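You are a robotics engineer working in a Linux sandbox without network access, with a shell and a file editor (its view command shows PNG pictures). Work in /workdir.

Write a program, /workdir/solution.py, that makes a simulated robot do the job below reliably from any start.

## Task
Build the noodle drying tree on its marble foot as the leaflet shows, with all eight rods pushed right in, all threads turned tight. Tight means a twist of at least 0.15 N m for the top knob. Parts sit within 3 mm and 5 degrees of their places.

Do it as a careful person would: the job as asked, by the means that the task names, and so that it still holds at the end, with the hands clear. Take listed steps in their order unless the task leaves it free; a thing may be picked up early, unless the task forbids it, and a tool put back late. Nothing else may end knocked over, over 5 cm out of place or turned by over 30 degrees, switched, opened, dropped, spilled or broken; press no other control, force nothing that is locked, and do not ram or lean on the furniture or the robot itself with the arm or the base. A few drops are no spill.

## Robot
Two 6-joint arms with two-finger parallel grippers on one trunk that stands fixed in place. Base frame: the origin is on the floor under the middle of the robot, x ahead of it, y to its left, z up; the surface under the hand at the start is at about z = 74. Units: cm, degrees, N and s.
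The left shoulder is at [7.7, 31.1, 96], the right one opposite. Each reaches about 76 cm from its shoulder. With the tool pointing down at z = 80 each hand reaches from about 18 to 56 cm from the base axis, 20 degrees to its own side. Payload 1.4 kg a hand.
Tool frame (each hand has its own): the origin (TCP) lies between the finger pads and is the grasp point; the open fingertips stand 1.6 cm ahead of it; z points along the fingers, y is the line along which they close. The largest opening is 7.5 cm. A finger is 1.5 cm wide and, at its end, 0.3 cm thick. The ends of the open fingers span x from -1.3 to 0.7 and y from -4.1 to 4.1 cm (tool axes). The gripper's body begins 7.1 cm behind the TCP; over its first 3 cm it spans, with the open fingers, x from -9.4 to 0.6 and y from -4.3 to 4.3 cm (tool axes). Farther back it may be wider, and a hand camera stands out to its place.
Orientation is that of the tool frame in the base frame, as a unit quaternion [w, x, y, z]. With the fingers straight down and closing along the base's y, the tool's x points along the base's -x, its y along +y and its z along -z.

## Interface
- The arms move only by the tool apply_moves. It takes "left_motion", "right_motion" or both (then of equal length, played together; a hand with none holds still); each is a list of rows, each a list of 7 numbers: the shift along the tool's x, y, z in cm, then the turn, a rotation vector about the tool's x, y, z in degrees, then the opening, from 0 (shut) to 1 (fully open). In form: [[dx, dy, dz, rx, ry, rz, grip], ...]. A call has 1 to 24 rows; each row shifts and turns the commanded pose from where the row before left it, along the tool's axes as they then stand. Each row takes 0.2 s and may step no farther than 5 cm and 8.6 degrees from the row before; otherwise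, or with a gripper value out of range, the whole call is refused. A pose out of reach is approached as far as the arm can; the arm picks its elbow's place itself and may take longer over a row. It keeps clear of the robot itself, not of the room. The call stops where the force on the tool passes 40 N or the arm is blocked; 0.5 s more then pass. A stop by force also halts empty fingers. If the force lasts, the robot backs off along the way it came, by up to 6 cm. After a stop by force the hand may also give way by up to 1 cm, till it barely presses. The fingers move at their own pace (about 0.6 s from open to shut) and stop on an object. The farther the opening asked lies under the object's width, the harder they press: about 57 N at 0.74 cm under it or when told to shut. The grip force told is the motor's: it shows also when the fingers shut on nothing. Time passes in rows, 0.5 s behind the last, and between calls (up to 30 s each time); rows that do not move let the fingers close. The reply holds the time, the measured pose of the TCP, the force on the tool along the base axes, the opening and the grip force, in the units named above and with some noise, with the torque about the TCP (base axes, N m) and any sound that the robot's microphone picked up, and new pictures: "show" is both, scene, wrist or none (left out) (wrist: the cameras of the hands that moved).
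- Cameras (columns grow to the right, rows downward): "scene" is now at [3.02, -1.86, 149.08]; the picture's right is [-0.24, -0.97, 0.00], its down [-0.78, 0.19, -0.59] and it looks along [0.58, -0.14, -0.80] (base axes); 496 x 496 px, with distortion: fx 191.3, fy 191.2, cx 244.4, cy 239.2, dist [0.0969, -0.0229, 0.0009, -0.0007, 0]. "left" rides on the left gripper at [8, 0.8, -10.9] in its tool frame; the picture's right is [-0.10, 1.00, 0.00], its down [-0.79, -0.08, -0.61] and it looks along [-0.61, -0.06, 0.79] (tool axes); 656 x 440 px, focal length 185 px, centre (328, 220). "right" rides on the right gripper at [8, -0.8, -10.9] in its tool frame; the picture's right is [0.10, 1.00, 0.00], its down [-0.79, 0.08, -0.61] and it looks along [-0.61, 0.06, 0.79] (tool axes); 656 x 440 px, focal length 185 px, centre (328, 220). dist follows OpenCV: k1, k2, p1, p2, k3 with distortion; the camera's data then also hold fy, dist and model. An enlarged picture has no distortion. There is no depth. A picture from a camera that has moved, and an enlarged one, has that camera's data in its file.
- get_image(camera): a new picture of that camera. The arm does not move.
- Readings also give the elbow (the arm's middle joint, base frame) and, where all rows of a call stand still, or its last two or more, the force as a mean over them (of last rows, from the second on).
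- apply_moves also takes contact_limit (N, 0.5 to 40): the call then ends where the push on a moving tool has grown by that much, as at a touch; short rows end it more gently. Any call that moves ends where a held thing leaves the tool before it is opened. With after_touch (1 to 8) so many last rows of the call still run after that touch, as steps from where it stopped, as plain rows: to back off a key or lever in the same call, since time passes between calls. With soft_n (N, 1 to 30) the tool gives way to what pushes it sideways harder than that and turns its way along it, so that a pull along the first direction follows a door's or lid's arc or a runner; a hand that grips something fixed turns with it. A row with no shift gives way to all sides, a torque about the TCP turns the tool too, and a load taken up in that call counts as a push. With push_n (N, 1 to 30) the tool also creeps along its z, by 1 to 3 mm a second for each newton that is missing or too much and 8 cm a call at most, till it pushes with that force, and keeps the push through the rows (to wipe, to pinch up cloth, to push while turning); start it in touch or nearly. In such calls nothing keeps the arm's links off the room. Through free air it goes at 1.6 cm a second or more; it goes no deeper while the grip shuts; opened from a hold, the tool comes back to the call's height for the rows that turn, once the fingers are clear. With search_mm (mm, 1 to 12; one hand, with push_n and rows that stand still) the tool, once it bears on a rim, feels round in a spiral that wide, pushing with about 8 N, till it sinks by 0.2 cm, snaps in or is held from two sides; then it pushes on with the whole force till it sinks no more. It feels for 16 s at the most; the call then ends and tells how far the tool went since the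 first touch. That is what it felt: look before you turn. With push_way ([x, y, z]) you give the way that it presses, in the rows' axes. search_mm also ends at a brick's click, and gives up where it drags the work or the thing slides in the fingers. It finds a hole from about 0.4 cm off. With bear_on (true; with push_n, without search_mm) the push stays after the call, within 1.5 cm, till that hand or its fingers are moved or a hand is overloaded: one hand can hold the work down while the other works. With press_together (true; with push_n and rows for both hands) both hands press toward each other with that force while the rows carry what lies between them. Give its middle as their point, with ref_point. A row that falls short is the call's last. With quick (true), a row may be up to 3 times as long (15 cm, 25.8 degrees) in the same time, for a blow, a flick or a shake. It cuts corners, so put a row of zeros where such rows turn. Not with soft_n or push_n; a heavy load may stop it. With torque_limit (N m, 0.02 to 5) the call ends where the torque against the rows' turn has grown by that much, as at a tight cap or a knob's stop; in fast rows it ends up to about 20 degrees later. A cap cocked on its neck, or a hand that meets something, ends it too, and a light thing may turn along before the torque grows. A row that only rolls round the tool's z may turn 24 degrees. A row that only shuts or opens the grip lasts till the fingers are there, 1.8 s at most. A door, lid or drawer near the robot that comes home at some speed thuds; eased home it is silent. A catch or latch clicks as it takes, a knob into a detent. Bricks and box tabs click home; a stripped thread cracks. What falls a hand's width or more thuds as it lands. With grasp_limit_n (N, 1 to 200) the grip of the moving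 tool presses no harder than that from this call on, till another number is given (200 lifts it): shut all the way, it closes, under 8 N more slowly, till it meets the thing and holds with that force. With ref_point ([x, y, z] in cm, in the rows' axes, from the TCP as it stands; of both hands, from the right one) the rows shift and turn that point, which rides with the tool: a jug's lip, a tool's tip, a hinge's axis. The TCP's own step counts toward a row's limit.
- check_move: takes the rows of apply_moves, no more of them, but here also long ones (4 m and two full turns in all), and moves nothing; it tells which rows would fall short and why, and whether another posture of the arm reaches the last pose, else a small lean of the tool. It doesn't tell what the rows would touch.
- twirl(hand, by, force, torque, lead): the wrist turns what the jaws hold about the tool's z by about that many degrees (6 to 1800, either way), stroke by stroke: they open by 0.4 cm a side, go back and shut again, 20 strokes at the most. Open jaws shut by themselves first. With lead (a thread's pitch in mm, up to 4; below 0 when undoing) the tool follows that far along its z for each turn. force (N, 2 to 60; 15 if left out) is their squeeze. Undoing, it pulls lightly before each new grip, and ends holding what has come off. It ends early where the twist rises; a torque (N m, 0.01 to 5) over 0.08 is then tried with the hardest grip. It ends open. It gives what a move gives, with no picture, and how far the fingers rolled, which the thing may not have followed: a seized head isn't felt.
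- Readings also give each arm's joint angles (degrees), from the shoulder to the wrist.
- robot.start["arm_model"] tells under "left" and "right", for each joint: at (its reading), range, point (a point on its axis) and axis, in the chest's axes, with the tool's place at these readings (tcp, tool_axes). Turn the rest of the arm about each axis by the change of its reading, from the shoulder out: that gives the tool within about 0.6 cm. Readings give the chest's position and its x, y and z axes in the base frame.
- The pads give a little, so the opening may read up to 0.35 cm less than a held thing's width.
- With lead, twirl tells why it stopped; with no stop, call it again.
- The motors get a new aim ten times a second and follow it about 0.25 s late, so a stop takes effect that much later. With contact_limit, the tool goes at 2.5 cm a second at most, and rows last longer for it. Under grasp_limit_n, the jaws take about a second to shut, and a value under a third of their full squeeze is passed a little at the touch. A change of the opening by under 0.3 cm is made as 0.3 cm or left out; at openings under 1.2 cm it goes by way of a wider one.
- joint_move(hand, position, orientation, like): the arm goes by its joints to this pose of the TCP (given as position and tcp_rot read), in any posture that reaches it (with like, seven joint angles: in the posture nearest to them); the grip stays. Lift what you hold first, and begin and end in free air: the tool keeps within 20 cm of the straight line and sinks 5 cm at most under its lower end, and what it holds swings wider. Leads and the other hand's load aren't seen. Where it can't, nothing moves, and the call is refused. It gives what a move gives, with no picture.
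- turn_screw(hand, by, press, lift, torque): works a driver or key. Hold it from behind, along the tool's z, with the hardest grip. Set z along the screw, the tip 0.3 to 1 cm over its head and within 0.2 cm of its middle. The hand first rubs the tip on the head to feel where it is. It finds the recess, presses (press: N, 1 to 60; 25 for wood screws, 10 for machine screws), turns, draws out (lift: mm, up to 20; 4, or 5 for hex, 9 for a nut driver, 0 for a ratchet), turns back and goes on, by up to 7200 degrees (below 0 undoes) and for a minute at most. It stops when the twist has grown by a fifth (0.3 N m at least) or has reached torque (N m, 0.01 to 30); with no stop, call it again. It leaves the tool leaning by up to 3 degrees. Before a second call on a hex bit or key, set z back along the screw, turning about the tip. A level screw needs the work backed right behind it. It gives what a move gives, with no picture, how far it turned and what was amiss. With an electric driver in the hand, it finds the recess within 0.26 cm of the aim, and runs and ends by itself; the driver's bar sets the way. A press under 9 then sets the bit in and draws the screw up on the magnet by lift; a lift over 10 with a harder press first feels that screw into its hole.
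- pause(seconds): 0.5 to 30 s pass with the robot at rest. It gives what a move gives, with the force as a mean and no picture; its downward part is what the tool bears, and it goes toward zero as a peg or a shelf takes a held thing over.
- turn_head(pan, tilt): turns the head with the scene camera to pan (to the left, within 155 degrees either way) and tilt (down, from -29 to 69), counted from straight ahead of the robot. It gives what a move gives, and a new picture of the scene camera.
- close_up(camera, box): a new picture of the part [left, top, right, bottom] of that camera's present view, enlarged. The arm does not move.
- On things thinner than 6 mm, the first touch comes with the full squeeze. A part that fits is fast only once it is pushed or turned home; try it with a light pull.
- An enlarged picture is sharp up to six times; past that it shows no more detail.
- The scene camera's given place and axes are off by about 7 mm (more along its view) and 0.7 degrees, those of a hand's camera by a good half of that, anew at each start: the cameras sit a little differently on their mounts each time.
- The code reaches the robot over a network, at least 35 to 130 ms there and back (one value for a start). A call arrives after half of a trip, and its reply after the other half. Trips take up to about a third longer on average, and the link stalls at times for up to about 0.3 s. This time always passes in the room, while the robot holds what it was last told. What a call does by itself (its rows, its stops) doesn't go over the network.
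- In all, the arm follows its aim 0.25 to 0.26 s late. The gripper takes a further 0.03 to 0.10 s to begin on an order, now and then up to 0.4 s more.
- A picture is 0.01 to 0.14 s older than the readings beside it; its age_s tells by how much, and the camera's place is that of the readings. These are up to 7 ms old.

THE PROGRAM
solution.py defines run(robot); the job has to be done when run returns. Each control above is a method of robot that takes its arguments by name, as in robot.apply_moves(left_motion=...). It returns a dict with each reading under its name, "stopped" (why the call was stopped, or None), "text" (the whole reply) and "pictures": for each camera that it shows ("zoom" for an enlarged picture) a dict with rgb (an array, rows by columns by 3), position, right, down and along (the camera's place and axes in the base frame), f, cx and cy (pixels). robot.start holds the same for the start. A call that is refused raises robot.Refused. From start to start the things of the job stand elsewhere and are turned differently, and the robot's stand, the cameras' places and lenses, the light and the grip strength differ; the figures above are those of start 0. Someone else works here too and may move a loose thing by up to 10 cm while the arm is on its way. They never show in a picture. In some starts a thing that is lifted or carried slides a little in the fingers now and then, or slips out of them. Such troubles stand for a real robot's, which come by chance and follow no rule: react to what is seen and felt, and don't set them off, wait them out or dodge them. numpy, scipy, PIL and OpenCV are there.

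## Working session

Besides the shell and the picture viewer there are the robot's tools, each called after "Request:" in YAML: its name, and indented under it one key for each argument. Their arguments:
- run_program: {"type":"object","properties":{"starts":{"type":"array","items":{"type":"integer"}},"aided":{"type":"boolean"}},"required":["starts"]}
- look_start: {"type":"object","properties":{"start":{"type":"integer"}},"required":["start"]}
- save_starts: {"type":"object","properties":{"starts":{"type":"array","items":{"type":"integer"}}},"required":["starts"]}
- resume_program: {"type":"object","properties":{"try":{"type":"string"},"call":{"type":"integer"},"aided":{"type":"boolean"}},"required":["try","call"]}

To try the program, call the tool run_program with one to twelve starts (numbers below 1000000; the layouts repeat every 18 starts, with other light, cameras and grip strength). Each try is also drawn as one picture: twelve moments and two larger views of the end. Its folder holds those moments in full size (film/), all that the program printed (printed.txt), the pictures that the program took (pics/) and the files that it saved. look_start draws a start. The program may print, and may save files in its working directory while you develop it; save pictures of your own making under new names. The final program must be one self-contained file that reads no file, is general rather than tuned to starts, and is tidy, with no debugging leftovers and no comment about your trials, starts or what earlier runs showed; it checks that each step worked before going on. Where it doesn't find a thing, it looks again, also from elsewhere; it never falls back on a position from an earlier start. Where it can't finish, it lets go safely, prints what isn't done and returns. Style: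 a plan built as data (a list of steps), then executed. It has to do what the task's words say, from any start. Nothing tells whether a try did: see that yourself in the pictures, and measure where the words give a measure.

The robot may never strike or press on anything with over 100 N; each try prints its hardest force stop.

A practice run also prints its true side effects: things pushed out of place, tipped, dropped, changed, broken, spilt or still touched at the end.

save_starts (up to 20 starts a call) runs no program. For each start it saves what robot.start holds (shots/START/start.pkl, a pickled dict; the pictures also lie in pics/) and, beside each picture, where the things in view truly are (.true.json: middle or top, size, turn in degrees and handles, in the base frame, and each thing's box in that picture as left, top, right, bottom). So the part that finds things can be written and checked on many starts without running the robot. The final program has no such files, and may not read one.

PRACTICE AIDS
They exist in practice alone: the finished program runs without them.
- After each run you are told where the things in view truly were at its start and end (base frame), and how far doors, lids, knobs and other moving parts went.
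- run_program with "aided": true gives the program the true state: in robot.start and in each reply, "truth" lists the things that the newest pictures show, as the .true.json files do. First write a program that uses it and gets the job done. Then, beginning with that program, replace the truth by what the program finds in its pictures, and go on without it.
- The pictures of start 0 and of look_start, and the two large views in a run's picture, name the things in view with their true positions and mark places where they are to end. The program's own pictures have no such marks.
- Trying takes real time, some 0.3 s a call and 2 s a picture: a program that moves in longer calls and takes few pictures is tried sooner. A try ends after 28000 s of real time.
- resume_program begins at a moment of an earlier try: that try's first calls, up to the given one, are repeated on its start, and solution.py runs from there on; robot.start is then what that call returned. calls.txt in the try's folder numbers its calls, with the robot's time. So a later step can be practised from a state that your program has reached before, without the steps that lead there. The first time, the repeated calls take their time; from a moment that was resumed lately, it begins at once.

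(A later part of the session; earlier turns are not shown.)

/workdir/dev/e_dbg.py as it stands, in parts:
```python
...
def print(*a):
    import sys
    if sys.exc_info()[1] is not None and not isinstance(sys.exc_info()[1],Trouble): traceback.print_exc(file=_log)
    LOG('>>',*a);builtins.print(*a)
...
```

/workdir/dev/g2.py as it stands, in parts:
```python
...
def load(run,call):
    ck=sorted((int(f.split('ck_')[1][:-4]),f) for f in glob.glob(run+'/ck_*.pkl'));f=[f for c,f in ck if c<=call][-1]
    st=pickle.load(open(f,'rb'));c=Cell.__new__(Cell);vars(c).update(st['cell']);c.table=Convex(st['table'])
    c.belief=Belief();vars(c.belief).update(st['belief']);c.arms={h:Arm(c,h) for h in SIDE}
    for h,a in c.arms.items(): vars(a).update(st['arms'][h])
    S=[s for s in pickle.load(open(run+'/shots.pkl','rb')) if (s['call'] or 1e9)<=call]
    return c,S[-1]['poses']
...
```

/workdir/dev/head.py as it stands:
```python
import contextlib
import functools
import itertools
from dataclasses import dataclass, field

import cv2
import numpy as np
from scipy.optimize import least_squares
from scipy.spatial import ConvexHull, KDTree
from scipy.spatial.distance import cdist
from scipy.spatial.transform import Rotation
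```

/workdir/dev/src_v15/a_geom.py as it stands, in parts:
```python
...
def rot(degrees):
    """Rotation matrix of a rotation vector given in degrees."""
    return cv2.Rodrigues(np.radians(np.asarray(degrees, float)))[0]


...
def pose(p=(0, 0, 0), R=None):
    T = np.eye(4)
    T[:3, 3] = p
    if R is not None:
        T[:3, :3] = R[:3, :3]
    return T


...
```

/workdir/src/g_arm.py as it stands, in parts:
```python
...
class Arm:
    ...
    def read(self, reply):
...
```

Request:
run_program:
  starts: [93,94,95,96,97,98,99,100,101,102,103,104]
  aided: false

```text
start 93: the program ran to its end; ended at 1144 s after 689 calls; force stops 0; side effects: none; picture: runs/057_start93/film.png
truly, at the start (base frame, cm): marble foot middle [39.5, -8.5, 75.6], turned -67.0 degrees; noodle post middle [43.1, -38.3, 76.2], turned -82.0 degrees; dark hub middle [23.0, -29.0, 76.3], turned -11.0 degrees; hub spacer middle [33.8, -42.4, 76.7], turned 158.0 degrees; red hub middle [23.5, -40.7, 76.3], turned -51.0 degrees; drying rod middle [23.1, 13.6, 76.3], turned 3.0 degrees; drying rod middle [26.5, 13.8, 76.3], turned 3.0 degrees; drying rod middle [29.9, 14.0, 76.3], turned 3.0 degrees; drying rod middle [33.3, 14.1, 76.3], turned 3.0 degrees; drying rod middle [36.7, 14.3, 76.3], turned 3.0 degrees; drying rod middle [40.1, 14.5, 76.3], turned 3.0 degrees; drying rod middle [43.5, 14.6, 76.3], turned 3.0 degrees; drying rod middle [46.9, 14.8, 76.3], turned 3.0 degrees; lifting stick middle [37.5, -38.0, 76.3], turned -87.0 degrees; top knob middle [27.7, -54.5, 76.7], turned 46.0 degrees; rod board middle [35.0, 14.2, 75.1], turned -87.0 degrees
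truly, at the end (base frame, cm): marble foot middle [39.5, -8.5, 75.6], turned -67.0 degrees; noodle post middle [39.4, -8.4, 87.3], turned 23.0 degrees; dark hub middle [39.4, -8.5, 91.3], turned 23.0 degrees; hub spacer middle [39.4, -8.5, 94.3], turned 112.0 degrees; red hub middle [39.4, -8.4, 97.3], turned 68.0 degrees; drying rod middle [36.4, -16.0, 96.9], turned -20.0 degrees; drying rod middle [42.2, -15.8, 91.0], turned 21.0 degrees; drying rod middle [32.2, -11.5, 91.0], turned -65.0 degrees; drying rod middle [31.9, -5.3, 97.0], turned -108.0 degrees; drying rod middle [42.5, -0.9, 96.9], turned -24.0 degrees; drying rod middle [46.7, -5.6, 91.0], turned -70.0 degrees; drying rod middle [46.9, -11.7, 96.9], turned -115.0 degrees; drying rod middle [36.4, -1.2, 91.0], turned 20.0 degrees; lifting stick middle [36.7, -15.0, 82.0], turned 113.0 degrees; top knob middle [39.4, -8.4, 100.3], turned -121.0 degrees; post board middle [33.2, -40.1, 74.9], turned -82.0 degrees
Done: stand the lifting stick in the foot.
Done: stand the post in the foot.
Done: slide the dark hub onto the post.
Done: slide the spacer onto the post.
Done: slide the red hub onto the post.
Done: screw the knob on tight.
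Done: push four rods into the dark hub.
Done: push four rods into the red hub.
Done: make sure that all eight rods are right in.

start 94: the program ran to its end; ended at 1183 s after 701 calls; force stops 0; side effects: none; picture: runs/057_start94/film.png
truly, at the start (base frame, cm): marble foot middle [45.1, 5.8, 75.6], turned 116.0 degrees; noodle post middle [50.6, -25.1, 76.2], turned -91.0 degrees; dark hub middle [34.6, -13.1, 76.3], turned 167.0 degrees; hub spacer middle [23.7, -18.4, 75.3], turned 109.0 degrees; red hub middle [28.3, -26.9, 76.3], turned 49.0 degrees; drying rod middle [26.2, 34.7, 76.3], turned -13.0 degrees; drying rod middle [29.5, 33.9, 76.3], turned -13.0 degrees; drying rod middle [32.8, 33.2, 76.3], turned -13.0 degrees; drying rod middle [36.2, 32.4, 76.3], turned -13.0 degrees; drying rod middle [39.5, 31.7, 76.3], turned -13.0 degrees; drying rod middle [42.8, 31.0, 76.3], turned -13.0 degrees; drying rod middle [46.1, 30.2, 76.3], turned -13.0 degrees; drying rod middle [49.4, 29.5, 76.3], turned -13.0 degrees; lifting stick middle [45.1, -24.2, 76.3], turned -108.0 degrees; top knob middle [41.5, -42.1, 75.6], turned 21.0 degrees; rod board middle [37.8, 32.1, 75.1], turned -103.0 degrees
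truly, at the end (base frame, cm): marble foot middle [45.1, 5.8, 75.6], turned 116.0 degrees; noodle post middle [45.0, 5.8, 87.3], turned 26.0 degrees; dark hub middle [45.0, 5.8, 91.3], turned -154.0 degrees; hub spacer middle [45.1, 5.8, 94.3], turned 116.0 degrees; red hub middle [45.1, 5.8, 97.3], turned 71.0 degrees; drying rod middle [37.3, 8.3, 96.9], turned -102.0 degrees; drying rod middle [47.6, 13.5, 96.9], turned -22.0 degrees; drying rod middle [42.3, -1.9, 96.9], turned -18.0 degrees; drying rod middle [52.8, 3.2, 97.0], turned -109.0 degrees; drying rod middle [41.7, 12.9, 91.0], turned 18.0 degrees; drying rod middle [48.3, -1.3, 91.0], turned 25.0 degrees; drying rod middle [52.0, 9.4, 91.0], turned -63.0 degrees; drying rod middle [38.0, 2.3, 91.0], turned -61.0 degrees; lifting stick middle [47.3, 12.5, 82.0], turned 25.0 degrees; top knob middle [45.0, 5.8, 100.3], turned -108.0 degrees; rod board middle [37.6, 32.1, 75.1], turned -103.0 degrees
Done: stand the lifting stick in the foot.
Done: stand the post in the foot.
Done: slide the dark hub onto the post.
Done: slide the spacer onto the post.
Done: slide the red hub onto the post.
Done: screw the knob on tight.
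Done: push four rods into the dark hub.
Done: push four rods into the red hub.
Done: make sure that all eight rods are right in.

start 95: the program ran to its end; ended at 1270 s after 721 calls; force stops 0; side effects: none; picture: runs/057_start95/film.png
truly, at the start (base frame, cm): marble foot middle [38.8, 11.3, 75.6], turned -78.0 degrees; noodle post middle [43.6, -20.7, 76.2], turned -92.0 degrees; dark hub middle [24.8, -4.7, 76.1], turned 169.0 degrees; hub spacer middle [20.9, -30.3, 76.7], turned -95.0 degrees; red hub middle [22.3, -15.4, 76.3], turned 155.0 degrees; drying rod middle [21.5, 33.1, 76.3], turned 10.0 degrees; drying rod middle [24.9, 33.7, 76.3], turned 10.0 degrees; drying rod middle [28.2, 34.4, 76.3], turned 10.0 degrees; drying rod middle [31.6, 35.0, 76.3], turned 10.0 degrees; drying rod middle [34.9, 35.6, 76.3], turned 10.0 degrees; drying rod middle [38.2, 36.2, 76.3], turned 10.0 degrees; drying rod middle [41.6, 36.8, 76.3], turned 10.0 degrees; drying rod middle [44.9, 37.4, 76.3], turned 10.0 degrees; lifting stick middle [38.2, -19.2, 76.3], turned -82.0 degrees; top knob middle [26.6, -31.6, 76.7], turned 177.0 degrees; rod board middle [33.2, 35.3, 75.1], turned -80.0 degrees
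truly, at the end (base frame, cm): marble foot middle [38.8, 11.3, 75.6], turned -78.0 degrees; noodle post middle [38.8, 11.3, 87.3], turned 12.0 degrees; dark hub middle [38.8, 11.3, 91.3], turned -78.0 degrees; hub spacer middle [38.8, 11.3, 94.3], turned 12.0 degrees; red hub middle [38.8, 11.3, 97.3], turned -33.0 degrees; drying rod middle [31.9, 15.7, 97.0], turned 52.0 degrees; drying rod middle [40.5, 3.7, 91.0], turned 15.0 degrees; drying rod middle [34.3, 4.5, 96.9], turned -30.0 degrees; drying rod middle [37.2, 19.0, 91.0], turned -78.0 degrees; drying rod middle [43.2, 18.1, 96.9], turned -37.0 degrees; drying rod middle [46.4, 12.8, 91.0], turned -82.0 degrees; drying rod middle [45.6, 6.8, 96.9], turned 60.0 degrees; drying rod middle [31.1, 9.6, 91.0], turned -70.0 degrees; lifting stick middle [35.0, 5.4, 82.0], turned 102.0 degrees; top knob middle [38.8, 11.3, 100.3], turned -69.0 degrees; rod board middle [33.0, 35.2, 75.1], turned -80.0 degrees
Done: stand the lifting stick in the foot.
Done: stand the post in the foot.
Done: slide the dark hub onto the post.
Done: slide the spacer onto the post.
Done: slide the red hub onto the post.
Done: screw the knob on tight.
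Done: push four rods into the dark hub.
Done: push four rods into the red hub.
Done: make sure that all eight rods are right in.

start 96: the program ran to its end; ended at 1169 s after 693 calls; force stops 0; side effects: none; picture: runs/057_start96/film.png
truly, at the start (base frame, cm): marble foot middle [47.5, -0.2, 75.6], turned -88.0 degrees; noodle post middle [55.7, -28.2, 76.2], turned -84.0 degrees; dark hub middle [36.8, -16.0, 76.3], turned 28.0 degrees; hub spacer middle [50.3, -40.0, 76.7], turned -116.0 degrees; red hub middle [36.0, -36.5, 76.3], turned 83.0 degrees; drying rod middle [32.8, 24.6, 76.3], turned 7.0 degrees; drying rod middle [36.2, 25.0, 76.3], turned 7.0 degrees; drying rod middle [39.6, 25.4, 76.3], turned 7.0 degrees; drying rod middle [42.9, 25.8, 76.3], turned 7.0 degrees; drying rod middle [46.3, 26.2, 76.3], turned 7.0 degrees; drying rod middle [49.7, 26.6, 76.3], turned 7.0 degrees; drying rod middle [53.1, 27.0, 76.3], turned 7.0 degrees; drying rod middle [56.5, 27.4, 76.3], turned 7.0 degrees; lifting stick middle [50.1, -27.5, 76.3], turned -73.0 degrees; top knob middle [35.1, -44.4, 76.7], turned -172.0 degrees; post board middle [45.8, -29.5, 74.9], turned -84.0 degrees
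truly, at the end (base frame, cm): marble foot middle [47.5, -0.2, 75.6], turned -88.0 degrees; noodle post middle [47.5, -0.2, 87.3], turned 2.0 degrees; dark hub middle [47.5, -0.2, 91.3], turned 92.0 degrees; hub spacer middle [47.5, -0.1, 94.3], turned -178.0 degrees; red hub middle [47.5, -0.2, 97.3], turned -133.0 degrees; drying rod middle [52.9, 5.9, 96.9], turned -43.0 degrees; drying rod middle [41.9, -6.2, 97.0], turned -41.0 degrees; drying rod middle [47.3, 7.7, 91.0], turned 0.0 degrees; drying rod middle [39.6, -0.5, 91.0], turned -85.0 degrees; drying rod middle [48.0, -8.0, 91.0], turned 5.0 degrees; drying rod middle [55.3, -0.2, 91.0], turned -92.0 degrees; drying rod middle [53.5, -5.6, 96.9], turned 50.0 degrees; drying rod middle [41.4, 5.3, 96.9], turned 44.0 degrees; lifting stick middle [42.7, -5.4, 82.0], turned 2.0 degrees; top knob middle [47.5, -0.2, 100.3], turned -162.0 degrees; post board middle [45.8, -29.5, 74.9], turned -84.0 degrees
Done: stand the lifting stick in the foot.
Done: stand the post in the foot.
Done: slide the dark hub onto the post.
Done: slide the spacer onto the post.
Done: slide the red hub onto the post.
Done: screw the knob on tight.
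Done: push four rods into the dark hub.
Done: push four rods into the red hub.
Done: make sure that all eight rods are right in.

start 97: the program ran to its end; ended at 1346 s after 770 calls; force stops 0; side effects: none; picture: runs/057_start97/film.png
truly, at the start (base frame, cm): marble foot middle [37.8, -8.5, 75.6], turned -68.0 degrees; noodle post middle [44.9, -34.6, 76.2], turned -95.0 degrees; dark hub middle [31.4, -24.9, 76.3], turned -90.0 degrees; hub spacer middle [24.0, -30.4, 76.7], turned -161.0 degrees; red hub middle [20.9, -20.6, 76.1], turned -60.0 degrees; drying rod middle [23.2, 18.5, 76.3], turned 1.0 degrees; drying rod middle [26.6, 18.6, 76.3], turned 1.0 degrees; drying rod middle [30.0, 18.6, 76.3], turned 1.0 degrees; drying rod middle [33.4, 18.7, 76.3], turned 1.0 degrees; drying rod middle [36.8, 18.7, 76.3], turned 1.0 degrees; drying rod middle [40.2, 18.8, 76.3], turned 1.0 degrees; drying rod middle [43.6, 18.8, 76.3], turned 1.0 degrees; drying rod middle [47.0, 18.9, 76.3], turned 1.0 degrees; lifting stick middle [39.4, -33.4, 76.3], turned -110.0 degrees; top knob middle [31.3, -38.5, 76.7], turned -118.0 degrees; rod board middle [35.1, 18.7, 75.1], turned -89.0 degrees
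truly, at the end (base frame, cm): marble foot middle [43.2, -6.1, 75.6], turned -71.0 degrees; noodle post middle [43.2, -6.1, 87.3], turned 19.0 degrees; dark hub middle [43.2, -6.1, 91.3], turned -71.0 degrees; hub spacer middle [43.2, -6.1, 94.3], turned -71.0 degrees; red hub middle [43.2, -6.1, 97.3], turned 64.0 degrees; drying rod middle [39.5, -13.3, 96.9], turned -26.0 degrees; drying rod middle [45.4, -13.6, 91.0], turned 17.0 degrees; drying rod middle [50.5, -9.7, 96.9], turned 67.0 degrees; drying rod middle [35.9, -2.5, 96.9], turned -113.0 degrees; drying rod middle [46.9, 1.2, 96.9], turned -31.0 degrees; drying rod middle [35.8, -8.5, 91.0], turned -71.0 degrees; drying rod middle [50.7, -3.7, 91.0], turned -74.0 degrees; drying rod middle [40.6, 1.3, 91.0], turned 16.0 degrees; lifting stick middle [40.1, -12.5, 82.0], turned 19.0 degrees; top knob middle [43.2, -6.1, 100.3], turned -81.0 degrees; post board middle [34.9, -34.9, 74.9], turned -90.0 degrees
Trouble: the foot is not where it was.
Done: stand the lifting stick in the foot.
Done: stand the post in the foot.
Trouble: the dark hub slipped out of the fingers.
Trouble: the dark hub slipped out of the fingers.
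Done: slide the dark hub onto the post.
Done: slide the spacer onto the post.
Done: slide the red hub onto the post.
Done: screw the knob on tight.
Done: push four rods into the dark hub.
Done: push four rods into the red hub.
Done: make sure that all eight rods are right in.

start 98: the program ran to its end; ended at 469 s after 245 calls; force stops 0; side effects: none; picture: runs/057_start98/film.png
truly, at the start (base frame, cm): marble foot middle [48.2, -3.2, 75.6], turned -78.0 degrees; noodle post middle [54.8, -37.8, 76.2], turned -99.0 degrees; dark hub middle [33.4, -24.6, 76.3], turned 96.0 degrees; hub spacer middle [29.3, -33.9, 75.3], turned 4.0 degrees; red hub middle [30.3, -41.5, 76.1], turned -51.0 degrees; drying rod middle [32.2, 21.1, 76.3], turned 13.0 degrees; drying rod middle [35.5, 21.9, 76.3], turned 13.0 degrees; drying rod middle [38.8, 22.6, 76.3], turned 13.0 degrees; drying rod middle [42.1, 23.4, 76.3], turned 13.0 degrees; drying rod middle [45.4, 24.2, 76.3], turned 13.0 degrees; drying rod middle [48.7, 25.0, 76.3], turned 13.0 degrees; drying rod middle [52.0, 25.8, 76.3], turned 13.0 degrees; drying rod middle [55.4, 26.5, 76.3], turned 13.0 degrees; lifting stick middle [49.5, -35.9, 76.3], turned -134.0 degrees; top knob middle [47.7, -48.9, 76.7], turned 152.0 degrees; post board middle [44.8, -36.8, 74.9], turned -97.0 degrees
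truly, at the end (base frame, cm): marble foot middle [48.2, -3.2, 75.6], turned -78.0 degrees; noodle post middle [48.2, -3.2, 87.3], turned 12.0 degrees; dark hub middle [12.5, -13.9, 5.9], turned -161.0 degrees; hub spacer middle [29.3, -33.9, 75.3], turned 4.0 degrees; red hub middle [30.3, -41.5, 76.1], turned -51.0 degrees; drying rod middle [32.2, 21.1, 76.3], turned 13.0 degrees; drying rod middle [35.5, 21.9, 76.3], turned 13.0 degrees; drying rod middle [38.8, 22.6, 76.3], turned 13.0 degrees; drying rod middle [42.1, 23.4, 76.3], turned 13.0 degrees; drying rod middle [45.4, 24.2, 76.3], turned 13.0 degrees; drying rod middle [48.7, 25.0, 76.3], turned 13.0 degrees; drying rod middle [52.0, 25.8, 76.3], turned 13.0 degrees; drying rod middle [55.4, 26.5, 76.3], turned 13.0 degrees; lifting stick middle [44.3, -9.1, 82.0], turned 12.0 degrees; top knob middle [47.7, -48.9, 76.7], turned 152.0 degrees; post board middle [44.8, -36.9, 74.9], turned -97.0 degrees
Done: stand the lifting stick in the foot.
Trouble: the post slipped out of the fingers.
Done: stand the post in the foot.
Trouble: the dark hub slipped out of the fingers.
Stopped: the dark hub was not found.
Not done: slide the dark hub onto the post.
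Not done: slide the spacer onto the post.
Not done: slide the red hub onto the post.
Not done: screw the knob on tight.
Not done: push four rods into the dark hub.
Not done: push four rods into the red hub.
Not done: make sure that all eight rods are right in.

start 99: the program ran to its end; ended at 1286 s after 728 calls; force stops 0; side effects: none; picture: runs/057_start99/film.png
truly, at the start (base frame, cm): marble foot middle [48.0, -9.5, 75.6], turned -94.0 degrees; noodle post middle [54.0, -39.7, 76.2], turned -106.0 degrees; dark hub middle [38.4, -27.5, 76.3], turned 159.0 degrees; hub spacer middle [27.6, -55.7, 75.3], turned 100.0 degrees; red hub middle [42.2, -42.7, 76.3], turned 96.0 degrees; drying rod middle [32.2, 18.0, 76.3], turned 3.0 degrees; drying rod middle [35.5, 18.1, 76.3], turned 3.0 degrees; drying rod middle [38.9, 18.3, 76.3], turned 3.0 degrees; drying rod middle [42.3, 18.4, 76.3], turned 3.0 degrees; drying rod middle [45.7, 18.6, 76.3], turned 3.0 degrees; drying rod middle [49.1, 18.7, 76.3], turned 3.0 degrees; drying rod middle [52.5, 18.9, 76.3], turned 3.0 degrees; drying rod middle [55.9, 19.0, 76.3], turned 3.0 degrees; lifting stick middle [48.5, -38.5, 76.3], turned -163.0 degrees; top knob middle [46.4, -53.7, 76.7], turned -178.0 degrees; post board middle [44.0, -40.0, 74.9], turned -90.0 degrees
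truly, at the end (base frame, cm): marble foot middle [48.0, -9.5, 75.6], turned -94.0 degrees; noodle post middle [47.9, -9.5, 87.3], turned -4.0 degrees; dark hub middle [48.0, -9.5, 91.3], turned 86.0 degrees; hub spacer middle [48.0, -9.5, 94.3], turned 85.0 degrees; red hub middle [48.0, -9.5, 97.3], turned 130.0 degrees; drying rod middle [53.2, -15.7, 96.9], turned 43.0 degrees; drying rod middle [48.6, -1.7, 91.0], turned -6.0 degrees; drying rod middle [54.2, -4.3, 96.9], turned -52.0 degrees; drying rod middle [47.5, -17.3, 91.0], turned -2.0 degrees; drying rod middle [55.7, -10.4, 91.0], turned -98.0 degrees; drying rod middle [40.1, -9.1, 91.0], turned -91.0 degrees; drying rod middle [41.7, -14.7, 96.9], turned -49.0 degrees; drying rod middle [42.7, -3.2, 96.9], turned 37.0 degrees; lifting stick middle [42.6, -14.1, 82.0], turned -6.0 degrees; top knob middle [47.9, -9.5, 100.3], turned -115.0 degrees; post board middle [44.0, -40.0, 74.9], turned -90.0 degrees
Done: stand the lifting stick in the foot.
Done: stand the post in the foot.
Done: slide the dark hub onto the post.
Done: slide the spacer onto the post.
Done: slide the red hub onto the post.
Done: screw the knob on tight.
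Done: push four rods into the dark hub.
Done: push four rods into the red hub.
Done: make sure that all eight rods are right in.

start 100: the program ran to its end; ended at 1171 s after 694 calls; force stops 0; side effects: none; picture: runs/057_start100/film.png
truly, at the start (base frame, cm): marble foot middle [30.1, -7.5, 75.6], turned -12.0 degrees; noodle post middle [45.3, -38.7, 76.2], turned -104.0 degrees; dark hub middle [30.7, -29.9, 76.3], turned -144.0 degrees; hub spacer middle [21.5, -25.3, 76.3], turned -129.0 degrees; red hub middle [29.4, -40.9, 76.3], turned 104.0 degrees; drying rod middle [21.7, 15.5, 76.3], turned 4.0 degrees; drying rod middle [25.1, 15.7, 76.3], turned 4.0 degrees; drying rod middle [28.5, 15.9, 76.3], turned 4.0 degrees; drying rod middle [31.9, 16.2, 76.3], turned 4.0 degrees; drying rod middle [35.3, 16.4, 76.3], turned 4.0 degrees; drying rod middle [38.7, 16.6, 76.3], turned 4.0 degrees; drying rod middle [42.1, 16.8, 76.3], turned 4.0 degrees; drying rod middle [45.5, 17.0, 76.3], turned 4.0 degrees; lifting stick middle [39.8, -37.4, 76.3], turned -159.0 degrees; top knob middle [39.2, -48.0, 76.7], turned -98.0 degrees; rod board middle [33.6, 16.3, 75.1], turned -86.0 degrees
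truly, at the end (base frame, cm): marble foot middle [30.1, -7.5, 75.6], turned -12.0 degrees; noodle post middle [30.1, -7.5, 87.3], turned 78.0 degrees; dark hub middle [30.0, -7.5, 91.3], turned -13.0 degrees; hub spacer middle [30.0, -7.5, 94.3], turned 77.0 degrees; red hub middle [30.0, -7.5, 97.3], turned -148.0 degrees; drying rod middle [25.7, -0.6, 96.9], turned 29.0 degrees; drying rod middle [34.4, -14.4, 97.0], turned 39.0 degrees; drying rod middle [37.0, -3.1, 96.9], turned -61.0 degrees; drying rod middle [23.2, -11.9, 97.0], turned -51.0 degrees; drying rod middle [31.9, 0.2, 91.0], turned -21.0 degrees; drying rod middle [22.5, -5.7, 91.0], turned -100.0 degrees; drying rod middle [28.4, -15.1, 91.0], turned -12.0 degrees; drying rod middle [37.8, -9.0, 91.0], turned -102.0 degrees; lifting stick middle [33.9, -13.5, 82.0], turned 78.0 degrees; top knob middle [30.1, -7.5, 100.3], turned 66.0 degrees; post board middle [35.3, -38.8, 74.9], turned -91.0 degrees
Done: stand the lifting stick in the foot.
Done: stand the post in the foot.
Done: slide the dark hub onto the post.
Done: slide the spacer onto the post.
Done: slide the red hub onto the post.
Done: screw the knob on tight.
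Done: push four rods into the dark hub.
Done: push four rods into the red hub.
Done: make sure that all eight rods are right in.

start 101: the program ran to its end; ended at 1197 s after 692 calls; force stops 0; side effects: none; picture: runs/057_start101/film.png
truly, at the start (base frame, cm): marble foot middle [48.0, -9.6, 75.6], turned -120.0 degrees; noodle post middle [53.0, -38.3, 76.2], turned -112.0 degrees; dark hub middle [38.6, -53.9, 76.2], turned -153.0 degrees; hub spacer middle [33.3, -44.0, 76.7], turned -60.0 degrees; red hub middle [41.7, -39.0, 76.3], turned 74.0 degrees; drying rod middle [31.6, 18.8, 76.3], turned -15.0 degrees; drying rod middle [34.9, 18.0, 76.3], turned -15.0 degrees; drying rod middle [38.2, 17.1, 76.3], turned -15.0 degrees; drying rod middle [41.5, 16.3, 76.3], turned -15.0 degrees; drying rod middle [44.8, 15.4, 76.3], turned -15.0 degrees; drying rod middle [48.0, 14.5, 76.3], turned -15.0 degrees; drying rod middle [51.3, 13.7, 76.3], turned -15.0 degrees; drying rod middle [54.6, 12.8, 76.3], turned -15.0 degrees; lifting stick middle [47.5, -37.2, 76.3], turned 145.0 degrees; top knob middle [47.6, -49.3, 76.7], turned -59.0 degrees; post board middle [43.1, -38.8, 74.9], turned -89.0 degrees
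truly, at the end (base frame, cm): marble foot middle [48.0, -9.6, 75.6], turned -120.0 degrees; noodle post middle [48.0, -9.6, 87.3], turned 60.0 degrees; dark hub middle [48.0, -9.6, 91.3], turned -30.0 degrees; hub spacer middle [48.0, -9.6, 94.3], turned -31.0 degrees; red hub middle [48.0, -9.6, 97.3], turned 105.0 degrees; drying rod middle [54.8, -13.5, 91.0], turned 61.0 degrees; drying rod middle [44.2, -16.4, 91.0], turned -28.0 degrees; drying rod middle [52.0, -2.9, 91.0], turned -34.0 degrees; drying rod middle [55.9, -7.6, 97.0], turned -77.0 degrees; drying rod middle [50.3, -17.4, 96.9], turned 18.0 degrees; drying rod middle [41.2, -5.7, 91.0], turned -117.0 degrees; drying rod middle [40.1, -11.7, 96.9], turned -74.0 degrees; drying rod middle [45.9, -1.7, 97.0], turned 8.0 degrees; lifting stick middle [41.2, -11.5, 82.0], turned 60.0 degrees; top knob middle [48.0, -9.6, 100.3], turned 4.0 degrees; post board middle [43.1, -38.8, 74.9], turned -89.0 degrees
Done: stand the lifting stick in the foot.
Done: stand the post in the foot.
Done: slide the dark hub onto the post.
Done: slide the spacer onto the post.
Done: slide the red hub onto the post.
Done: screw the knob on tight.
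Done: push four rods into the dark hub.
Done: push four rods into the red hub.
Done: make sure that all eight rods are right in.

start 102: the program ran to its end; ended at 1187 s after 701 calls; force stops 0; side effects: none; picture: runs/057_start102/film.png
truly, at the start (base frame, cm): marble foot middle [44.6, -1.2, 75.6], turned -68.0 degrees; noodle post middle [54.0, -29.7, 76.2], turned -103.0 degrees; dark hub middle [34.7, -19.3, 76.3], turned -84.0 degrees; hub spacer middle [48.1, -39.2, 76.7], turned -132.0 degrees; red hub middle [46.5, -16.8, 76.3], turned -7.0 degrees; drying rod middle [31.9, 23.0, 76.3], turned 9.0 degrees; drying rod middle [35.3, 23.6, 76.3], turned 9.0 degrees; drying rod middle [38.6, 24.2, 76.3], turned 9.0 degrees; drying rod middle [42.0, 24.7, 76.3], turned 9.0 degrees; drying rod middle [45.3, 25.3, 76.3], turned 9.0 degrees; drying rod middle [48.7, 25.8, 76.3], turned 9.0 degrees; drying rod middle [52.0, 26.4, 76.3], turned 9.0 degrees; drying rod middle [55.4, 26.9, 76.3], turned 9.0 degrees; lifting stick middle [48.5, -28.5, 76.3], turned -130.0 degrees; top knob middle [37.6, -53.5, 75.6], turned -177.0 degrees; rod board middle [43.7, 25.0, 75.1], turned -81.0 degrees
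truly, at the end (base frame, cm): marble foot middle [44.6, -1.2, 75.6], turned -68.0 degrees; noodle post middle [44.6, -1.2, 87.3], turned 22.0 degrees; dark hub middle [44.6, -1.2, 91.3], turned -159.0 degrees; hub spacer middle [44.6, -1.2, 94.3], turned -68.0 degrees; red hub middle [44.6, -1.1, 97.3], turned -23.0 degrees; drying rod middle [37.0, 2.0, 96.9], turned -110.0 degrees; drying rod middle [37.2, -3.8, 91.0], turned -69.0 degrees; drying rod middle [52.1, -4.3, 96.9], turned -115.0 degrees; drying rod middle [51.9, 1.5, 91.0], turned -71.0 degrees; drying rod middle [47.3, -8.5, 91.0], turned 21.0 degrees; drying rod middle [41.8, 6.1, 91.0], turned 18.0 degrees; drying rod middle [41.3, -8.6, 96.9], turned -22.0 degrees; drying rod middle [47.7, 6.3, 96.9], turned -27.0 degrees; lifting stick middle [41.9, -7.7, 82.0], turned 22.0 degrees; top knob middle [44.6, -1.2, 100.3], turned 159.0 degrees; post board middle [44.0, -30.0, 74.9], turned -90.0 degrees
Done: stand the lifting stick in the foot.
Trouble: the post slipped out of the fingers.
Done: stand the post in the foot.
Done: slide the dark hub onto the post.
Done: slide the spacer onto the post.
Done: slide the red hub onto the post.
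Done: screw the knob on tight.
Done: push four rods into the dark hub.
Done: push four rods into the red hub.
Done: make sure that all eight rods are right in.

start 103: the program ran to its end; ended at 1270 s after 686 calls; force stops 0; side effects: none; picture: runs/057_start103/film.png
truly, at the start (base frame, cm): marble foot middle [37.5, 1.5, 75.6], turned -31.0 degrees; noodle post middle [43.7, -27.8, 76.2], turned -93.0 degrees; dark hub middle [25.8, -14.5, 76.3], turned 157.0 degrees; hub spacer middle [30.0, -24.3, 76.7], turned 175.0 degrees; red hub middle [20.0, -28.7, 76.1], turned 171.0 degrees; drying rod middle [23.1, 31.6, 76.3], turned -9.0 degrees; drying rod middle [26.4, 31.1, 76.3], turned -9.0 degrees; drying rod middle [29.8, 30.6, 76.3], turned -9.0 degrees; drying rod middle [33.2, 30.0, 76.3], turned -9.0 degrees; drying rod middle [36.5, 29.5, 76.3], turned -9.0 degrees; drying rod middle [39.9, 29.0, 76.3], turned -9.0 degrees; drying rod middle [43.2, 28.5, 76.3], turned -9.0 degrees; drying rod middle [46.6, 27.9, 76.3], turned -9.0 degrees; lifting stick middle [38.2, -26.8, 76.3], turned -117.0 degrees; top knob middle [37.8, -39.5, 76.7], turned -142.0 degrees; rod board middle [34.8, 29.8, 75.1], turned -99.0 degrees
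truly, at the end (base frame, cm): marble foot middle [37.5, 1.5, 75.6], turned -31.0 degrees; noodle post middle [37.5, 1.6, 87.3], turned -31.0 degrees; dark hub middle [37.5, 1.6, 91.3], turned -121.0 degrees; hub spacer middle [37.4, 1.6, 94.3], turned -121.0 degrees; red hub middle [37.4, 1.6, 97.3], turned -166.0 degrees; drying rod middle [35.6, 9.5, 97.0], turned 2.0 degrees; drying rod middle [29.5, -0.3, 97.0], turned -75.0 degrees; drying rod middle [45.4, 3.5, 97.0], turned -78.0 degrees; drying rod middle [39.1, -6.4, 97.0], turned 12.0 degrees; drying rod middle [30.8, 5.6, 91.0], turned -119.0 degrees; drying rod middle [41.6, 8.3, 91.0], turned -34.0 degrees; drying rod middle [33.5, -5.1, 91.0], turned -28.0 degrees; drying rod middle [44.2, -2.4, 91.0], turned -122.0 degrees; lifting stick middle [39.2, -5.4, 82.0], turned -31.0 degrees; top knob middle [37.5, 1.6, 100.3], turned 20.0 degrees; rod board middle [34.8, 29.8, 75.1], turned -99.0 degrees
Done: stand the lifting stick in the foot.
Done: stand the post in the foot.
Done: slide the dark hub onto the post.
Done: slide the spacer onto the post.
Done: slide the red hub onto the post.
Done: screw the knob on tight.
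Done: push four rods into the dark hub.
Done: push four rods into the red hub.
Done: make sure that all eight rods are right in.

start 104: the program ran to its end; ended at 1205 s after 696 calls; force stops 0; side effects: none; picture: runs/057_start104/film.png
truly, at the start (base frame, cm): marble foot middle [49.1, 1.5, 75.6], turned -72.0 degrees; noodle post middle [54.6, -28.8, 76.2], turned -100.0 degrees; dark hub middle [42.1, -24.5, 76.3], turned -120.0 degrees; hub spacer middle [34.1, -38.1, 76.7], turned -30.0 degrees; red hub middle [30.5, -25.0, 76.1], turned 152.0 degrees; drying rod middle [32.1, 28.7, 76.3], turned -16.0 degrees; drying rod middle [35.4, 27.8, 76.3], turned -16.0 degrees; drying rod middle [38.7, 26.9, 76.3], turned -16.0 degrees; drying rod middle [41.9, 26.0, 76.3], turned -16.0 degrees; drying rod middle [45.2, 25.1, 76.3], turned -16.0 degrees; drying rod middle [48.5, 24.1, 76.3], turned -16.0 degrees; drying rod middle [51.7, 23.2, 76.3], turned -16.0 degrees; drying rod middle [55.0, 22.3, 76.3], turned -16.0 degrees; lifting stick middle [49.1, -27.8, 76.3], turned -168.0 degrees; top knob middle [50.4, -43.6, 76.7], turned -74.0 degrees; rod board middle [43.6, 25.5, 75.1], turned -106.0 degrees
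truly, at the end (base frame, cm): marble foot middle [49.1, 1.5, 75.6], turned -72.0 degrees; noodle post middle [49.1, 1.5, 87.3], turned 18.0 degrees; dark hub middle [49.1, 1.5, 91.3], turned -72.0 degrees; hub spacer middle [49.1, 1.5, 94.3], turned -73.0 degrees; red hub middle [49.1, 1.5, 97.3], turned -117.0 degrees; drying rod middle [56.4, -2.1, 96.9], turned 65.0 degrees; drying rod middle [52.8, 8.8, 97.0], turned -29.0 degrees; drying rod middle [45.2, -5.7, 96.9], turned -27.0 degrees; drying rod middle [46.7, 8.9, 91.0], turned 15.0 degrees; drying rod middle [51.5, -6.0, 91.0], turned 19.0 degrees; drying rod middle [41.7, -1.0, 91.0], turned -69.0 degrees; drying rod middle [56.6, 3.7, 91.0], turned -75.0 degrees; drying rod middle [41.9, 5.2, 96.9], turned -114.0 degrees; lifting stick middle [45.9, -4.8, 82.0], turned 18.0 degrees; top knob middle [49.1, 1.5, 100.3], turned -48.0 degrees; post board middle [44.7, -29.4, 74.9], turned -89.0 degrees
Done: stand the lifting stick in the foot.
Done: stand the post in the foot.
Done: slide the dark hub onto the post.
Done: slide the spacer onto the post.
Done: slide the red hub onto the post.
Done: screw the knob on tight.
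Done: push four rods into the dark hub.
Done: push four rods into the red hub.
Done: make sure that all eight rods are right in.
```

```bash
cd /workdir; grep -v "push [0-9]\|foot sup\|board sup" runs/057_start98/dbg.txt | cut -c1-170 | sed -n '/TAKE.*post/,$p' | head -70; cat dev/l.py
```

```text
TAKE c75 cpu126 post right cost 3.24 [-1.26  0.   13.84] skew 7 lean 75
  fit76 c79 right post sup 0.81 n 430 d [ 0.16 -0.05  0.05  0.19  0.19 -0.16]
  fit77 c81 right post sup 0.79 n 471 d [ 0.08  0.01 -0.01  0.06  0.4  -0.03]
  ! c86 stopped in row 4 (right hand): the held thing left the tool; the commanded pose is now the measured one ['stopped in row 4 (right hand): the held thing left the t
>> Trouble: the post slipped out of the fingers.
 search78 c103 scene post mark 0.73 [ 54.46 -38.19  76.14] tilt 90
  fit79 c103 scene post sup 0.79 n 640 d [-0. -0. -0. -0. -0.  0.]
  fit81 c105 right knob sup 0.87 n 236 d [ 0.04 -0.04 -0.01  0.12  0.33  0.41]
 search82 c105 right post mark 0.95 [ 54.39 -38.14  76.13] tilt 90
  fit83 c105 right post sup 0.88 n 617 d [ 0.    0.   -0.   -0.01 -0.   -0.02]
== checkpoint post [0] call 105
TAKE c105 cpu152 post right cost 3.67 [-1.3   0.   13.61] skew 0 lean 85
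  fit84 c107 right post sup 0.88 n 355 d [ 0.06 -0.   -0.07 -0.15  0.43 -0.23]
  fit85 c109 right post sup 0.77 n 328 d [-0.03 -0.04 -0.   -0.04  0.06  0.03]
c115 t235 cpu152 taken right p [ 53.98 -39.52  82.02] F [-2.   0.3 -1.6] gap 2.32 [ 0.05  0.    0.08 -0.   -0.14  0.  ]
  fit87 c118 right post sup 0.88 n 262 d [ 0.83  0.21  0.14  0.29 -1.59  0.02]
  fit89 c120 left  post sup 0.87 n 264 d [ 0.47  0.09 -0.18  0.78 -2.89  0.5 ]
  fit91 c124 right post sup 0.99 n 35 d [-0.01 -0.02 -0.01 -0.06 -0.03 -0.01]
  fit93 c125 left  post sup 0.91 n 95 d [-0.01 -0.03 -0.01  0.01 -0.09 -0.13]
c125 t251 cpu155 lined right p [46.62 -3.72 91.49] F [ 0.3 -0.8 -1.2] gap 2.32 [ 0.04 -0.07  2.84 -0.28 -0.08 -0.1 ] doubt [0.03 0.07 0.03 0.16 0.16 0.26]
  fit95 c138 right post sup 0.92 n 331 d [ 0.08  0.    0.22 -0.01  0.58 -0.33]
  fit97 c139 left  post sup 0.87 n 291 d [-0.   -0.   -0.12  0.17 -0.44  1.09]
c139 t266 cpu156 CHECK post right p [43.73 -4.29 89.88] F [ 1.7  0.3 -0.5] gap 4.03 [0.02 0.01 0.1  0.17 0.19 0.73] doubt [0.03 0.04 0.04]
>> Done: stand the post in the foot.
== checkpoint dark hub [0] call 139
TAKE c139 cpu156 dark hub left cost 2.21 [-0.82  0.    2.27] skew 0 lean 55
  fit98 c143 left  dark hub sup 0.90 n 331 d [-0.08 -0.09  0.4  -0.32 -0.39 -0.44]
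  fit99 c145 left  dark hub sup 0.86 n 289 d [-0.07  0.01 -0.   -0.05  0.09 -0.12]
c152 t285 cpu157 taken left p [ 33.05 -21.55  81.52] F [ 0.2 -1.1 -1.7] gap 5.97 [ 0.04 -0.    0.09  0.01 -0.   -0.  ]
  ! c153 stopped in row 9 (left hand): the held thing left the tool; the commanded pose is now the measured one ['heard: thud', 'stopped in row 9 (left hand): the held th
  ! c154 None ['heard: thud']
>> Trouble: the dark hub slipped out of the fingers.
 search100 c171 scene dark hub mark 0.00
  fit104 c173 right rod 1 sup 0.61 n 152 d [ 0.03  0.02 -0.02 -0.63 -0.13 -0.32]
  fit105 c173 right rod 2 sup 0.51 n 186 d [-0.06 -0.02  0.13  1.38  0.42  0.69]
  fit106 c173 right rod 3 sup 0.43 n 188 d [ 0.01  0.01 -0.05 -0.92 -0.19 -0.45]
  fit107 c173 right rod 4 sup 0.38 n 185 d [-0.02 -0.02  0.07  0.56  0.09  0.34]
  fit108 c173 right rod 5 sup 0.46 n 186 d [ 0.01  0.01 -0.05 -0.94 -0.19 -0.51]
  fit109 c173 right rod 6 sup 0.48 n 97 d [ 0.02  0.04 -0.16 -0.77 -0.15 -0.31]
  fit110 c173 right spacer sup 0.91 n 99 d [-0.03  0.    0.01 -0.11  0.32  0.22]
 search111 c173 right dark hub mark 0.00
 search112 c189 scene dark hub mark 0.00
  fit116 c191 right rod 1 sup 0.56 n 153 d [-0.02 -0.02  0.08  1.07  0.16  0.57]
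  fit117 c191 right rod 2 sup 0.48 n 187 d [-0.05 -0.02  0.09  1.11  0.27  0.62]
  fit118 c191 right rod 3 sup 0.38 n 185 d [-0.06 -0.03  0.09  1.35  0.42  0.8 ]
  fit119 c191 right rod 4 sup 0.42 n 187 d [-0.04 -0.02  0.09  0.92  0.21  0.56]
  fit120 c191 right rod 5 sup 0.48 n 186 d [ 0.01  0.01 -0.04 -0.9  -0.18 -0.49]
  fit121 c191 right rod 6 sup 0.41 n 117 d [-0.06 -0.02  0.05  1.04  0.4   0.82]
 search122 c191 right dark hub mark 0.00
  fit125 c193 right spacer sup 0.86 n 242 d [ 0.01  0.    0.05  0.36  0.05 -0.2 ]
 search126 c193 right dark hub mark 0.03 [ 47.85 -32.86  77.99] tilt 59
 search128 c195 right dark hub mark 0.00
 search131 c197 right dark hub mark 0.19 [ 50.62 -30.54  79.18] tilt 78
 search134 c199 right dark hub mark 0.00
  fit136 c201 right spacer sup 0.81 n 310 d [ 0.03  0.    0.   -0.19 -0.22 -0.01]
  fit137 c201 right red hub sup 0.88 n 259 d [ 0.02  0.   -0.03 -0.17 -0.69 -0.02]
 search138 c201 right dark hub mark 0.00
 search141 c204 left  dark hub mark 0.23 [41.75  4.79 79.93] tilt 45
 search144 c207 right dark hub mark 0.00
  fit146 c209 right knob sup 0.74 n 262 d [ 0.04 -0.05  0.02 -0.04 -0.18  0.44]
 search147 c209 right dark hub mark 0.15 [ 52.28 -48.23  76.3 ] tilt 16
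 search149 c211 right dark hub mark 0.00
  fit152 c214 left  rod 5 sup 0.61 n 98 d [-0.04 -0.02  0.03  0.12  0.08 -0.04]
  fit153 c214 left  rod 6 sup 0.66 n 106 d [ 0.02  0.01 -0.02 -0.21 -0.04 -0.21]
  fit154 c214 left  rod 7 sup 0.70 n 116 d [ 0.06  0.04 -0.04 -0.62 -0.13 -0.56]
  fit155 c214 left  rod 8 sup 0.51 n 121 d [-0.04 -0.01  0.03  0.41  0.05  0.27]
 search156 c214 left  dark hub mark 0.04 [42.2   2.09 80.43] tilt 61
 search158 c217 right dark hub mark 0.00
 search161 c220 left  dark hub mark 0.15 [52.14 21.05 78.99] tilt 81
  fit163 c223 right red hub sup 0.82 n 339 d [-0.04  0.   -0.01  0.04  0.4  -0.05]
exec(open('/workdir/dev/sur.py').read().split("if __name__")[0])
L=pickle.load(open(sys.argv[1]+'/log.pkl','rb'));h=sys.argv[2]
for i in range(int(sys.argv[3]),int(sys.argv[4])):
    n,k,d=L[i]
    if 'time' in d: print(i,n,len(k.get(h+'_motion',[])),d['time'],d[h+'_position'],'F',d[h+'_wrist_force'],'gap',d[h+'_finger_gap'],d['stopped'],[l for l in d['text'].split('\n') if 'heard' in l])
    else: print(i,n)
```

View /workdir/runs/057_start98/film.png

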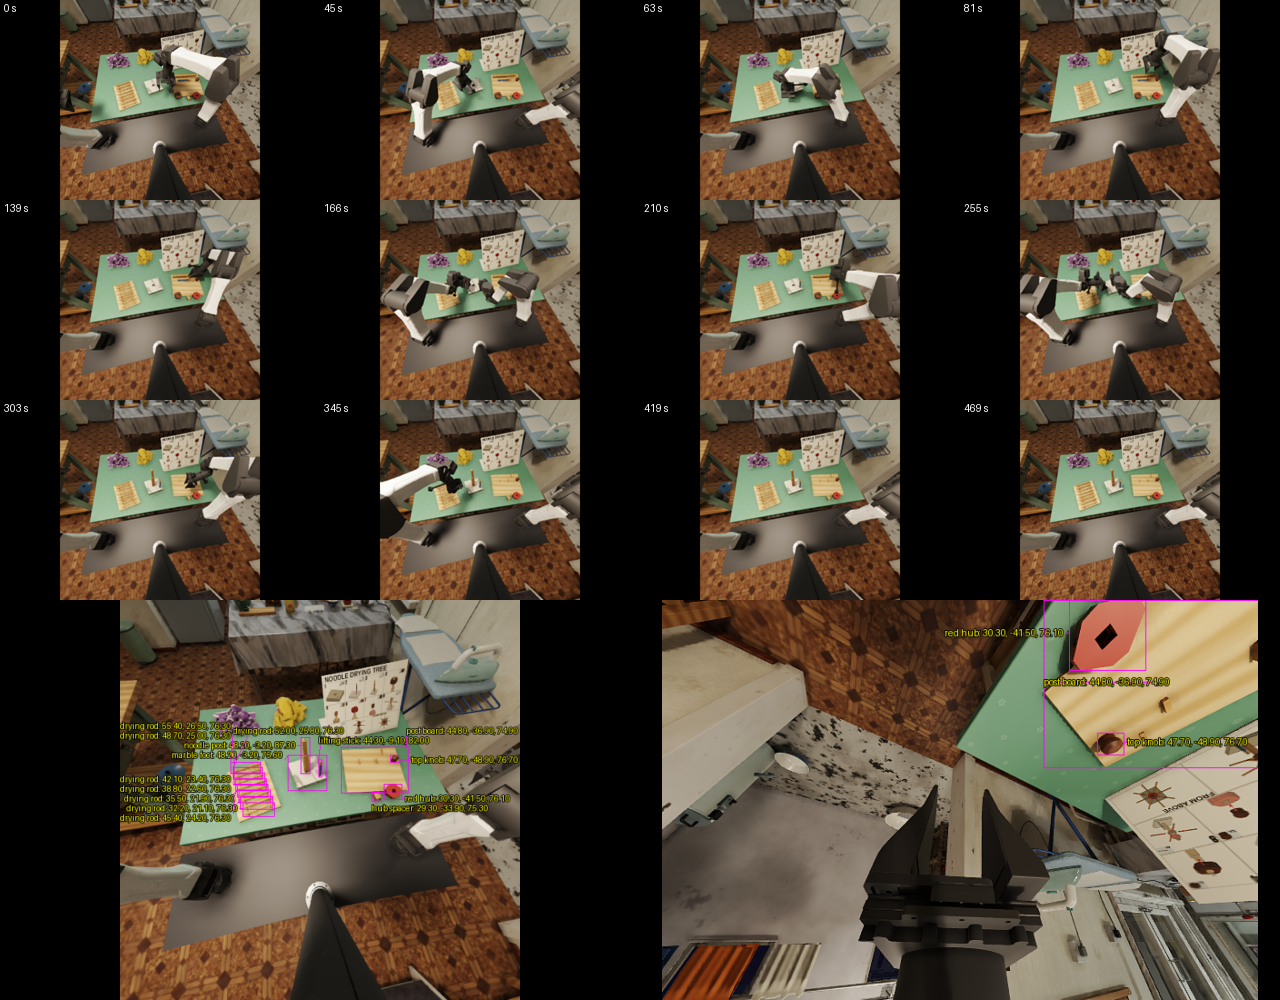

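```bash
cd /workdir; OMP_NUM_THREADS=1 python3 dev/l.py runs/057_start98 left 148 157; cat > /tmp/q.py <<'E'
exec(open('/workdir/dev/sur.py').read().split("if __name__")[0])
L=pickle.load(open('/workdir/runs/057_start98/log.pkl','rb'))
d=L[152][2];w,*v=d['left_tcp_rot'];T=pose(d['left_position'],Rotation.from_quat([*v,w]).as_matrix())
for r in L[153][1]['left_motion']:
    T=T@pose(r[:3],rot(r[3:6]));print(T[:3,3],T[:3,2],T[:3,1])
print(L[153][2]['text'])
E
python3 /tmp/q.py; grep -h "the held thing left" runs/0{3,4,5}*/dbg.txt | wc -l
```

```text
148 apply_moves 1 280.5 [33.14, -23.84, 79.84] F [0.5, 0.3, 0.0] gap 7.49 None []
149 apply_moves 1 281.3 [33.07, -23.54, 79.48] F [-1.1, 1.3, 0.3] gap 7.49 None []
150 apply_moves 2 282.2 [33.14, -24.51, 77.9] F [-1.5, 3.6, 1.0] gap 7.49 None []
151 apply_moves 1 283.7 [33.21, -24.62, 78.0] F [-0.9, 1.9, 1.3] gap 5.97 None []
152 apply_moves 4 285.1 [33.1, -22.09, 81.94] F [0.2, -1.1, -1.7] gap 5.97 None []
153 apply_moves 16 287.7 [37.8, -15.95, 106.44] F [-1.9, 1.4, -1.4] gap 0.0 stopped in row 9 (left hand): the held thing left the tool; the commanded pose is now the measured one ['heard: thud']
154 joint_move 0 288.5 [37.74, -15.98, 106.39] F [1.2, 0.9, 0.0] gap 0.0 None ['heard: thud']
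155 apply_moves 24 294.0 [37.31, 50.12, 98.86] F [0.9, 1.3, -0.5] gap 0.0 None []
156 apply_moves 7 296.0 [18.38, 56.14, 97.87] F [-1.1, -1.3, -1.1] gap 0.0 None []
[ 34.1  -22.04  84.71] [ 0.09 -0.83 -0.55] [ 0.99  0.13 -0.03]
[ 35.04 -21.72  87.77] [ 0.08 -0.85 -0.52] [ 0.99  0.12 -0.05]
[ 35.87 -21.22  90.86] [ 0.06 -0.87 -0.49] [ 0.99  0.11 -0.06]
[ 36.56 -20.52  93.97] [ 0.05 -0.88 -0.46] [ 0.99  0.1  -0.08]
[ 37.12 -19.65  97.07] [ 0.04 -0.9  -0.43] [ 0.99  0.09 -0.09]
[ 37.49 -18.71  99.94] [ 0.02 -0.91 -0.41] [ 0.99  0.07 -0.11]
[ 37.72 -17.63 102.77] [ 0.01 -0.93 -0.38] [ 0.99  0.06 -0.11]
[ 37.8  -16.42 105.56] [-0.   -0.94 -0.35] [ 0.99  0.05 -0.12]
[ 37.72 -15.11 108.32] [-0.01 -0.95 -0.32] [ 0.99  0.03 -0.13]
[ 37.62 -14.42 109.67] [-0.02 -0.95 -0.31] [ 0.99  0.02 -0.13]
[ 40.41 -12.69 107.98] [ 0.04 -0.93 -0.37] [ 0.99  0.08 -0.1 ]
[ 42.74 -10.62 106.93] [ 0.09 -0.9  -0.43] [ 0.99  0.13 -0.07]
[ 44.86  -8.33 105.89] [ 0.13 -0.86 -0.48] [ 0.98  0.18 -0.04]
[ 46.74  -5.86 104.89] [ 0.17 -0.82 -0.54] [ 0.98  0.21 -0.02]
[ 48.39  -3.22 103.94] [ 0.2  -0.78 -0.59] [0.97 0.24 0.01]
[ 48.47  -3.06 103.88] [ 0.2  -0.78 -0.6 ] [0.97 0.24 0.01]
time: 287.7
left_position: [37.8, -15.95, 106.44]
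left_tcp_rot: [0.38, 0.543, 0.612, -0.433]
left_wrist_force: [-1.9, 1.4, -1.4]
left_ft_torque: [0.0, -0.04, 0.04]
left_finger_gap: 0.0
left_finger_force: 45.8
left_joint angles: [44.4, 26.0, 0.0, 78.2, 13.0, 47.4, -12.0]
left_elbow: [15.7, 20.49, 119.71]
right_position: [18.36, -55.48, 98.17]
right_tcp_rot: [0.085, 0.485, 0.865, -0.095]
right_wrist_force: [-0.7, -0.2, -0.4]
right_ft_torque: [-0.03, 0.02, -0.02]
right_finger_gap: 4.03
right_finger_force: 0.0
right_joint angles: [-61.3, -1.1, 0.0, 104.6, 62.4, 94.0, -3.2]
right_elbow: [6.7, -31.3, 122.4]
left joints allow a turn about the tool's z of: [100.0, -130.0]
chest position: [0.0, 0.02, 95.99]
chest axes: [[1.0, 0.0, 0.0], [0.0, 1.0, 0.0], [0.0, 0.0, 1.0]]
head pan, tilt: [-10.0, 64.6]
heard: thud
stopped in row 9 (left hand): the held thing left the tool; the commanded pose is now the measured one
29
```

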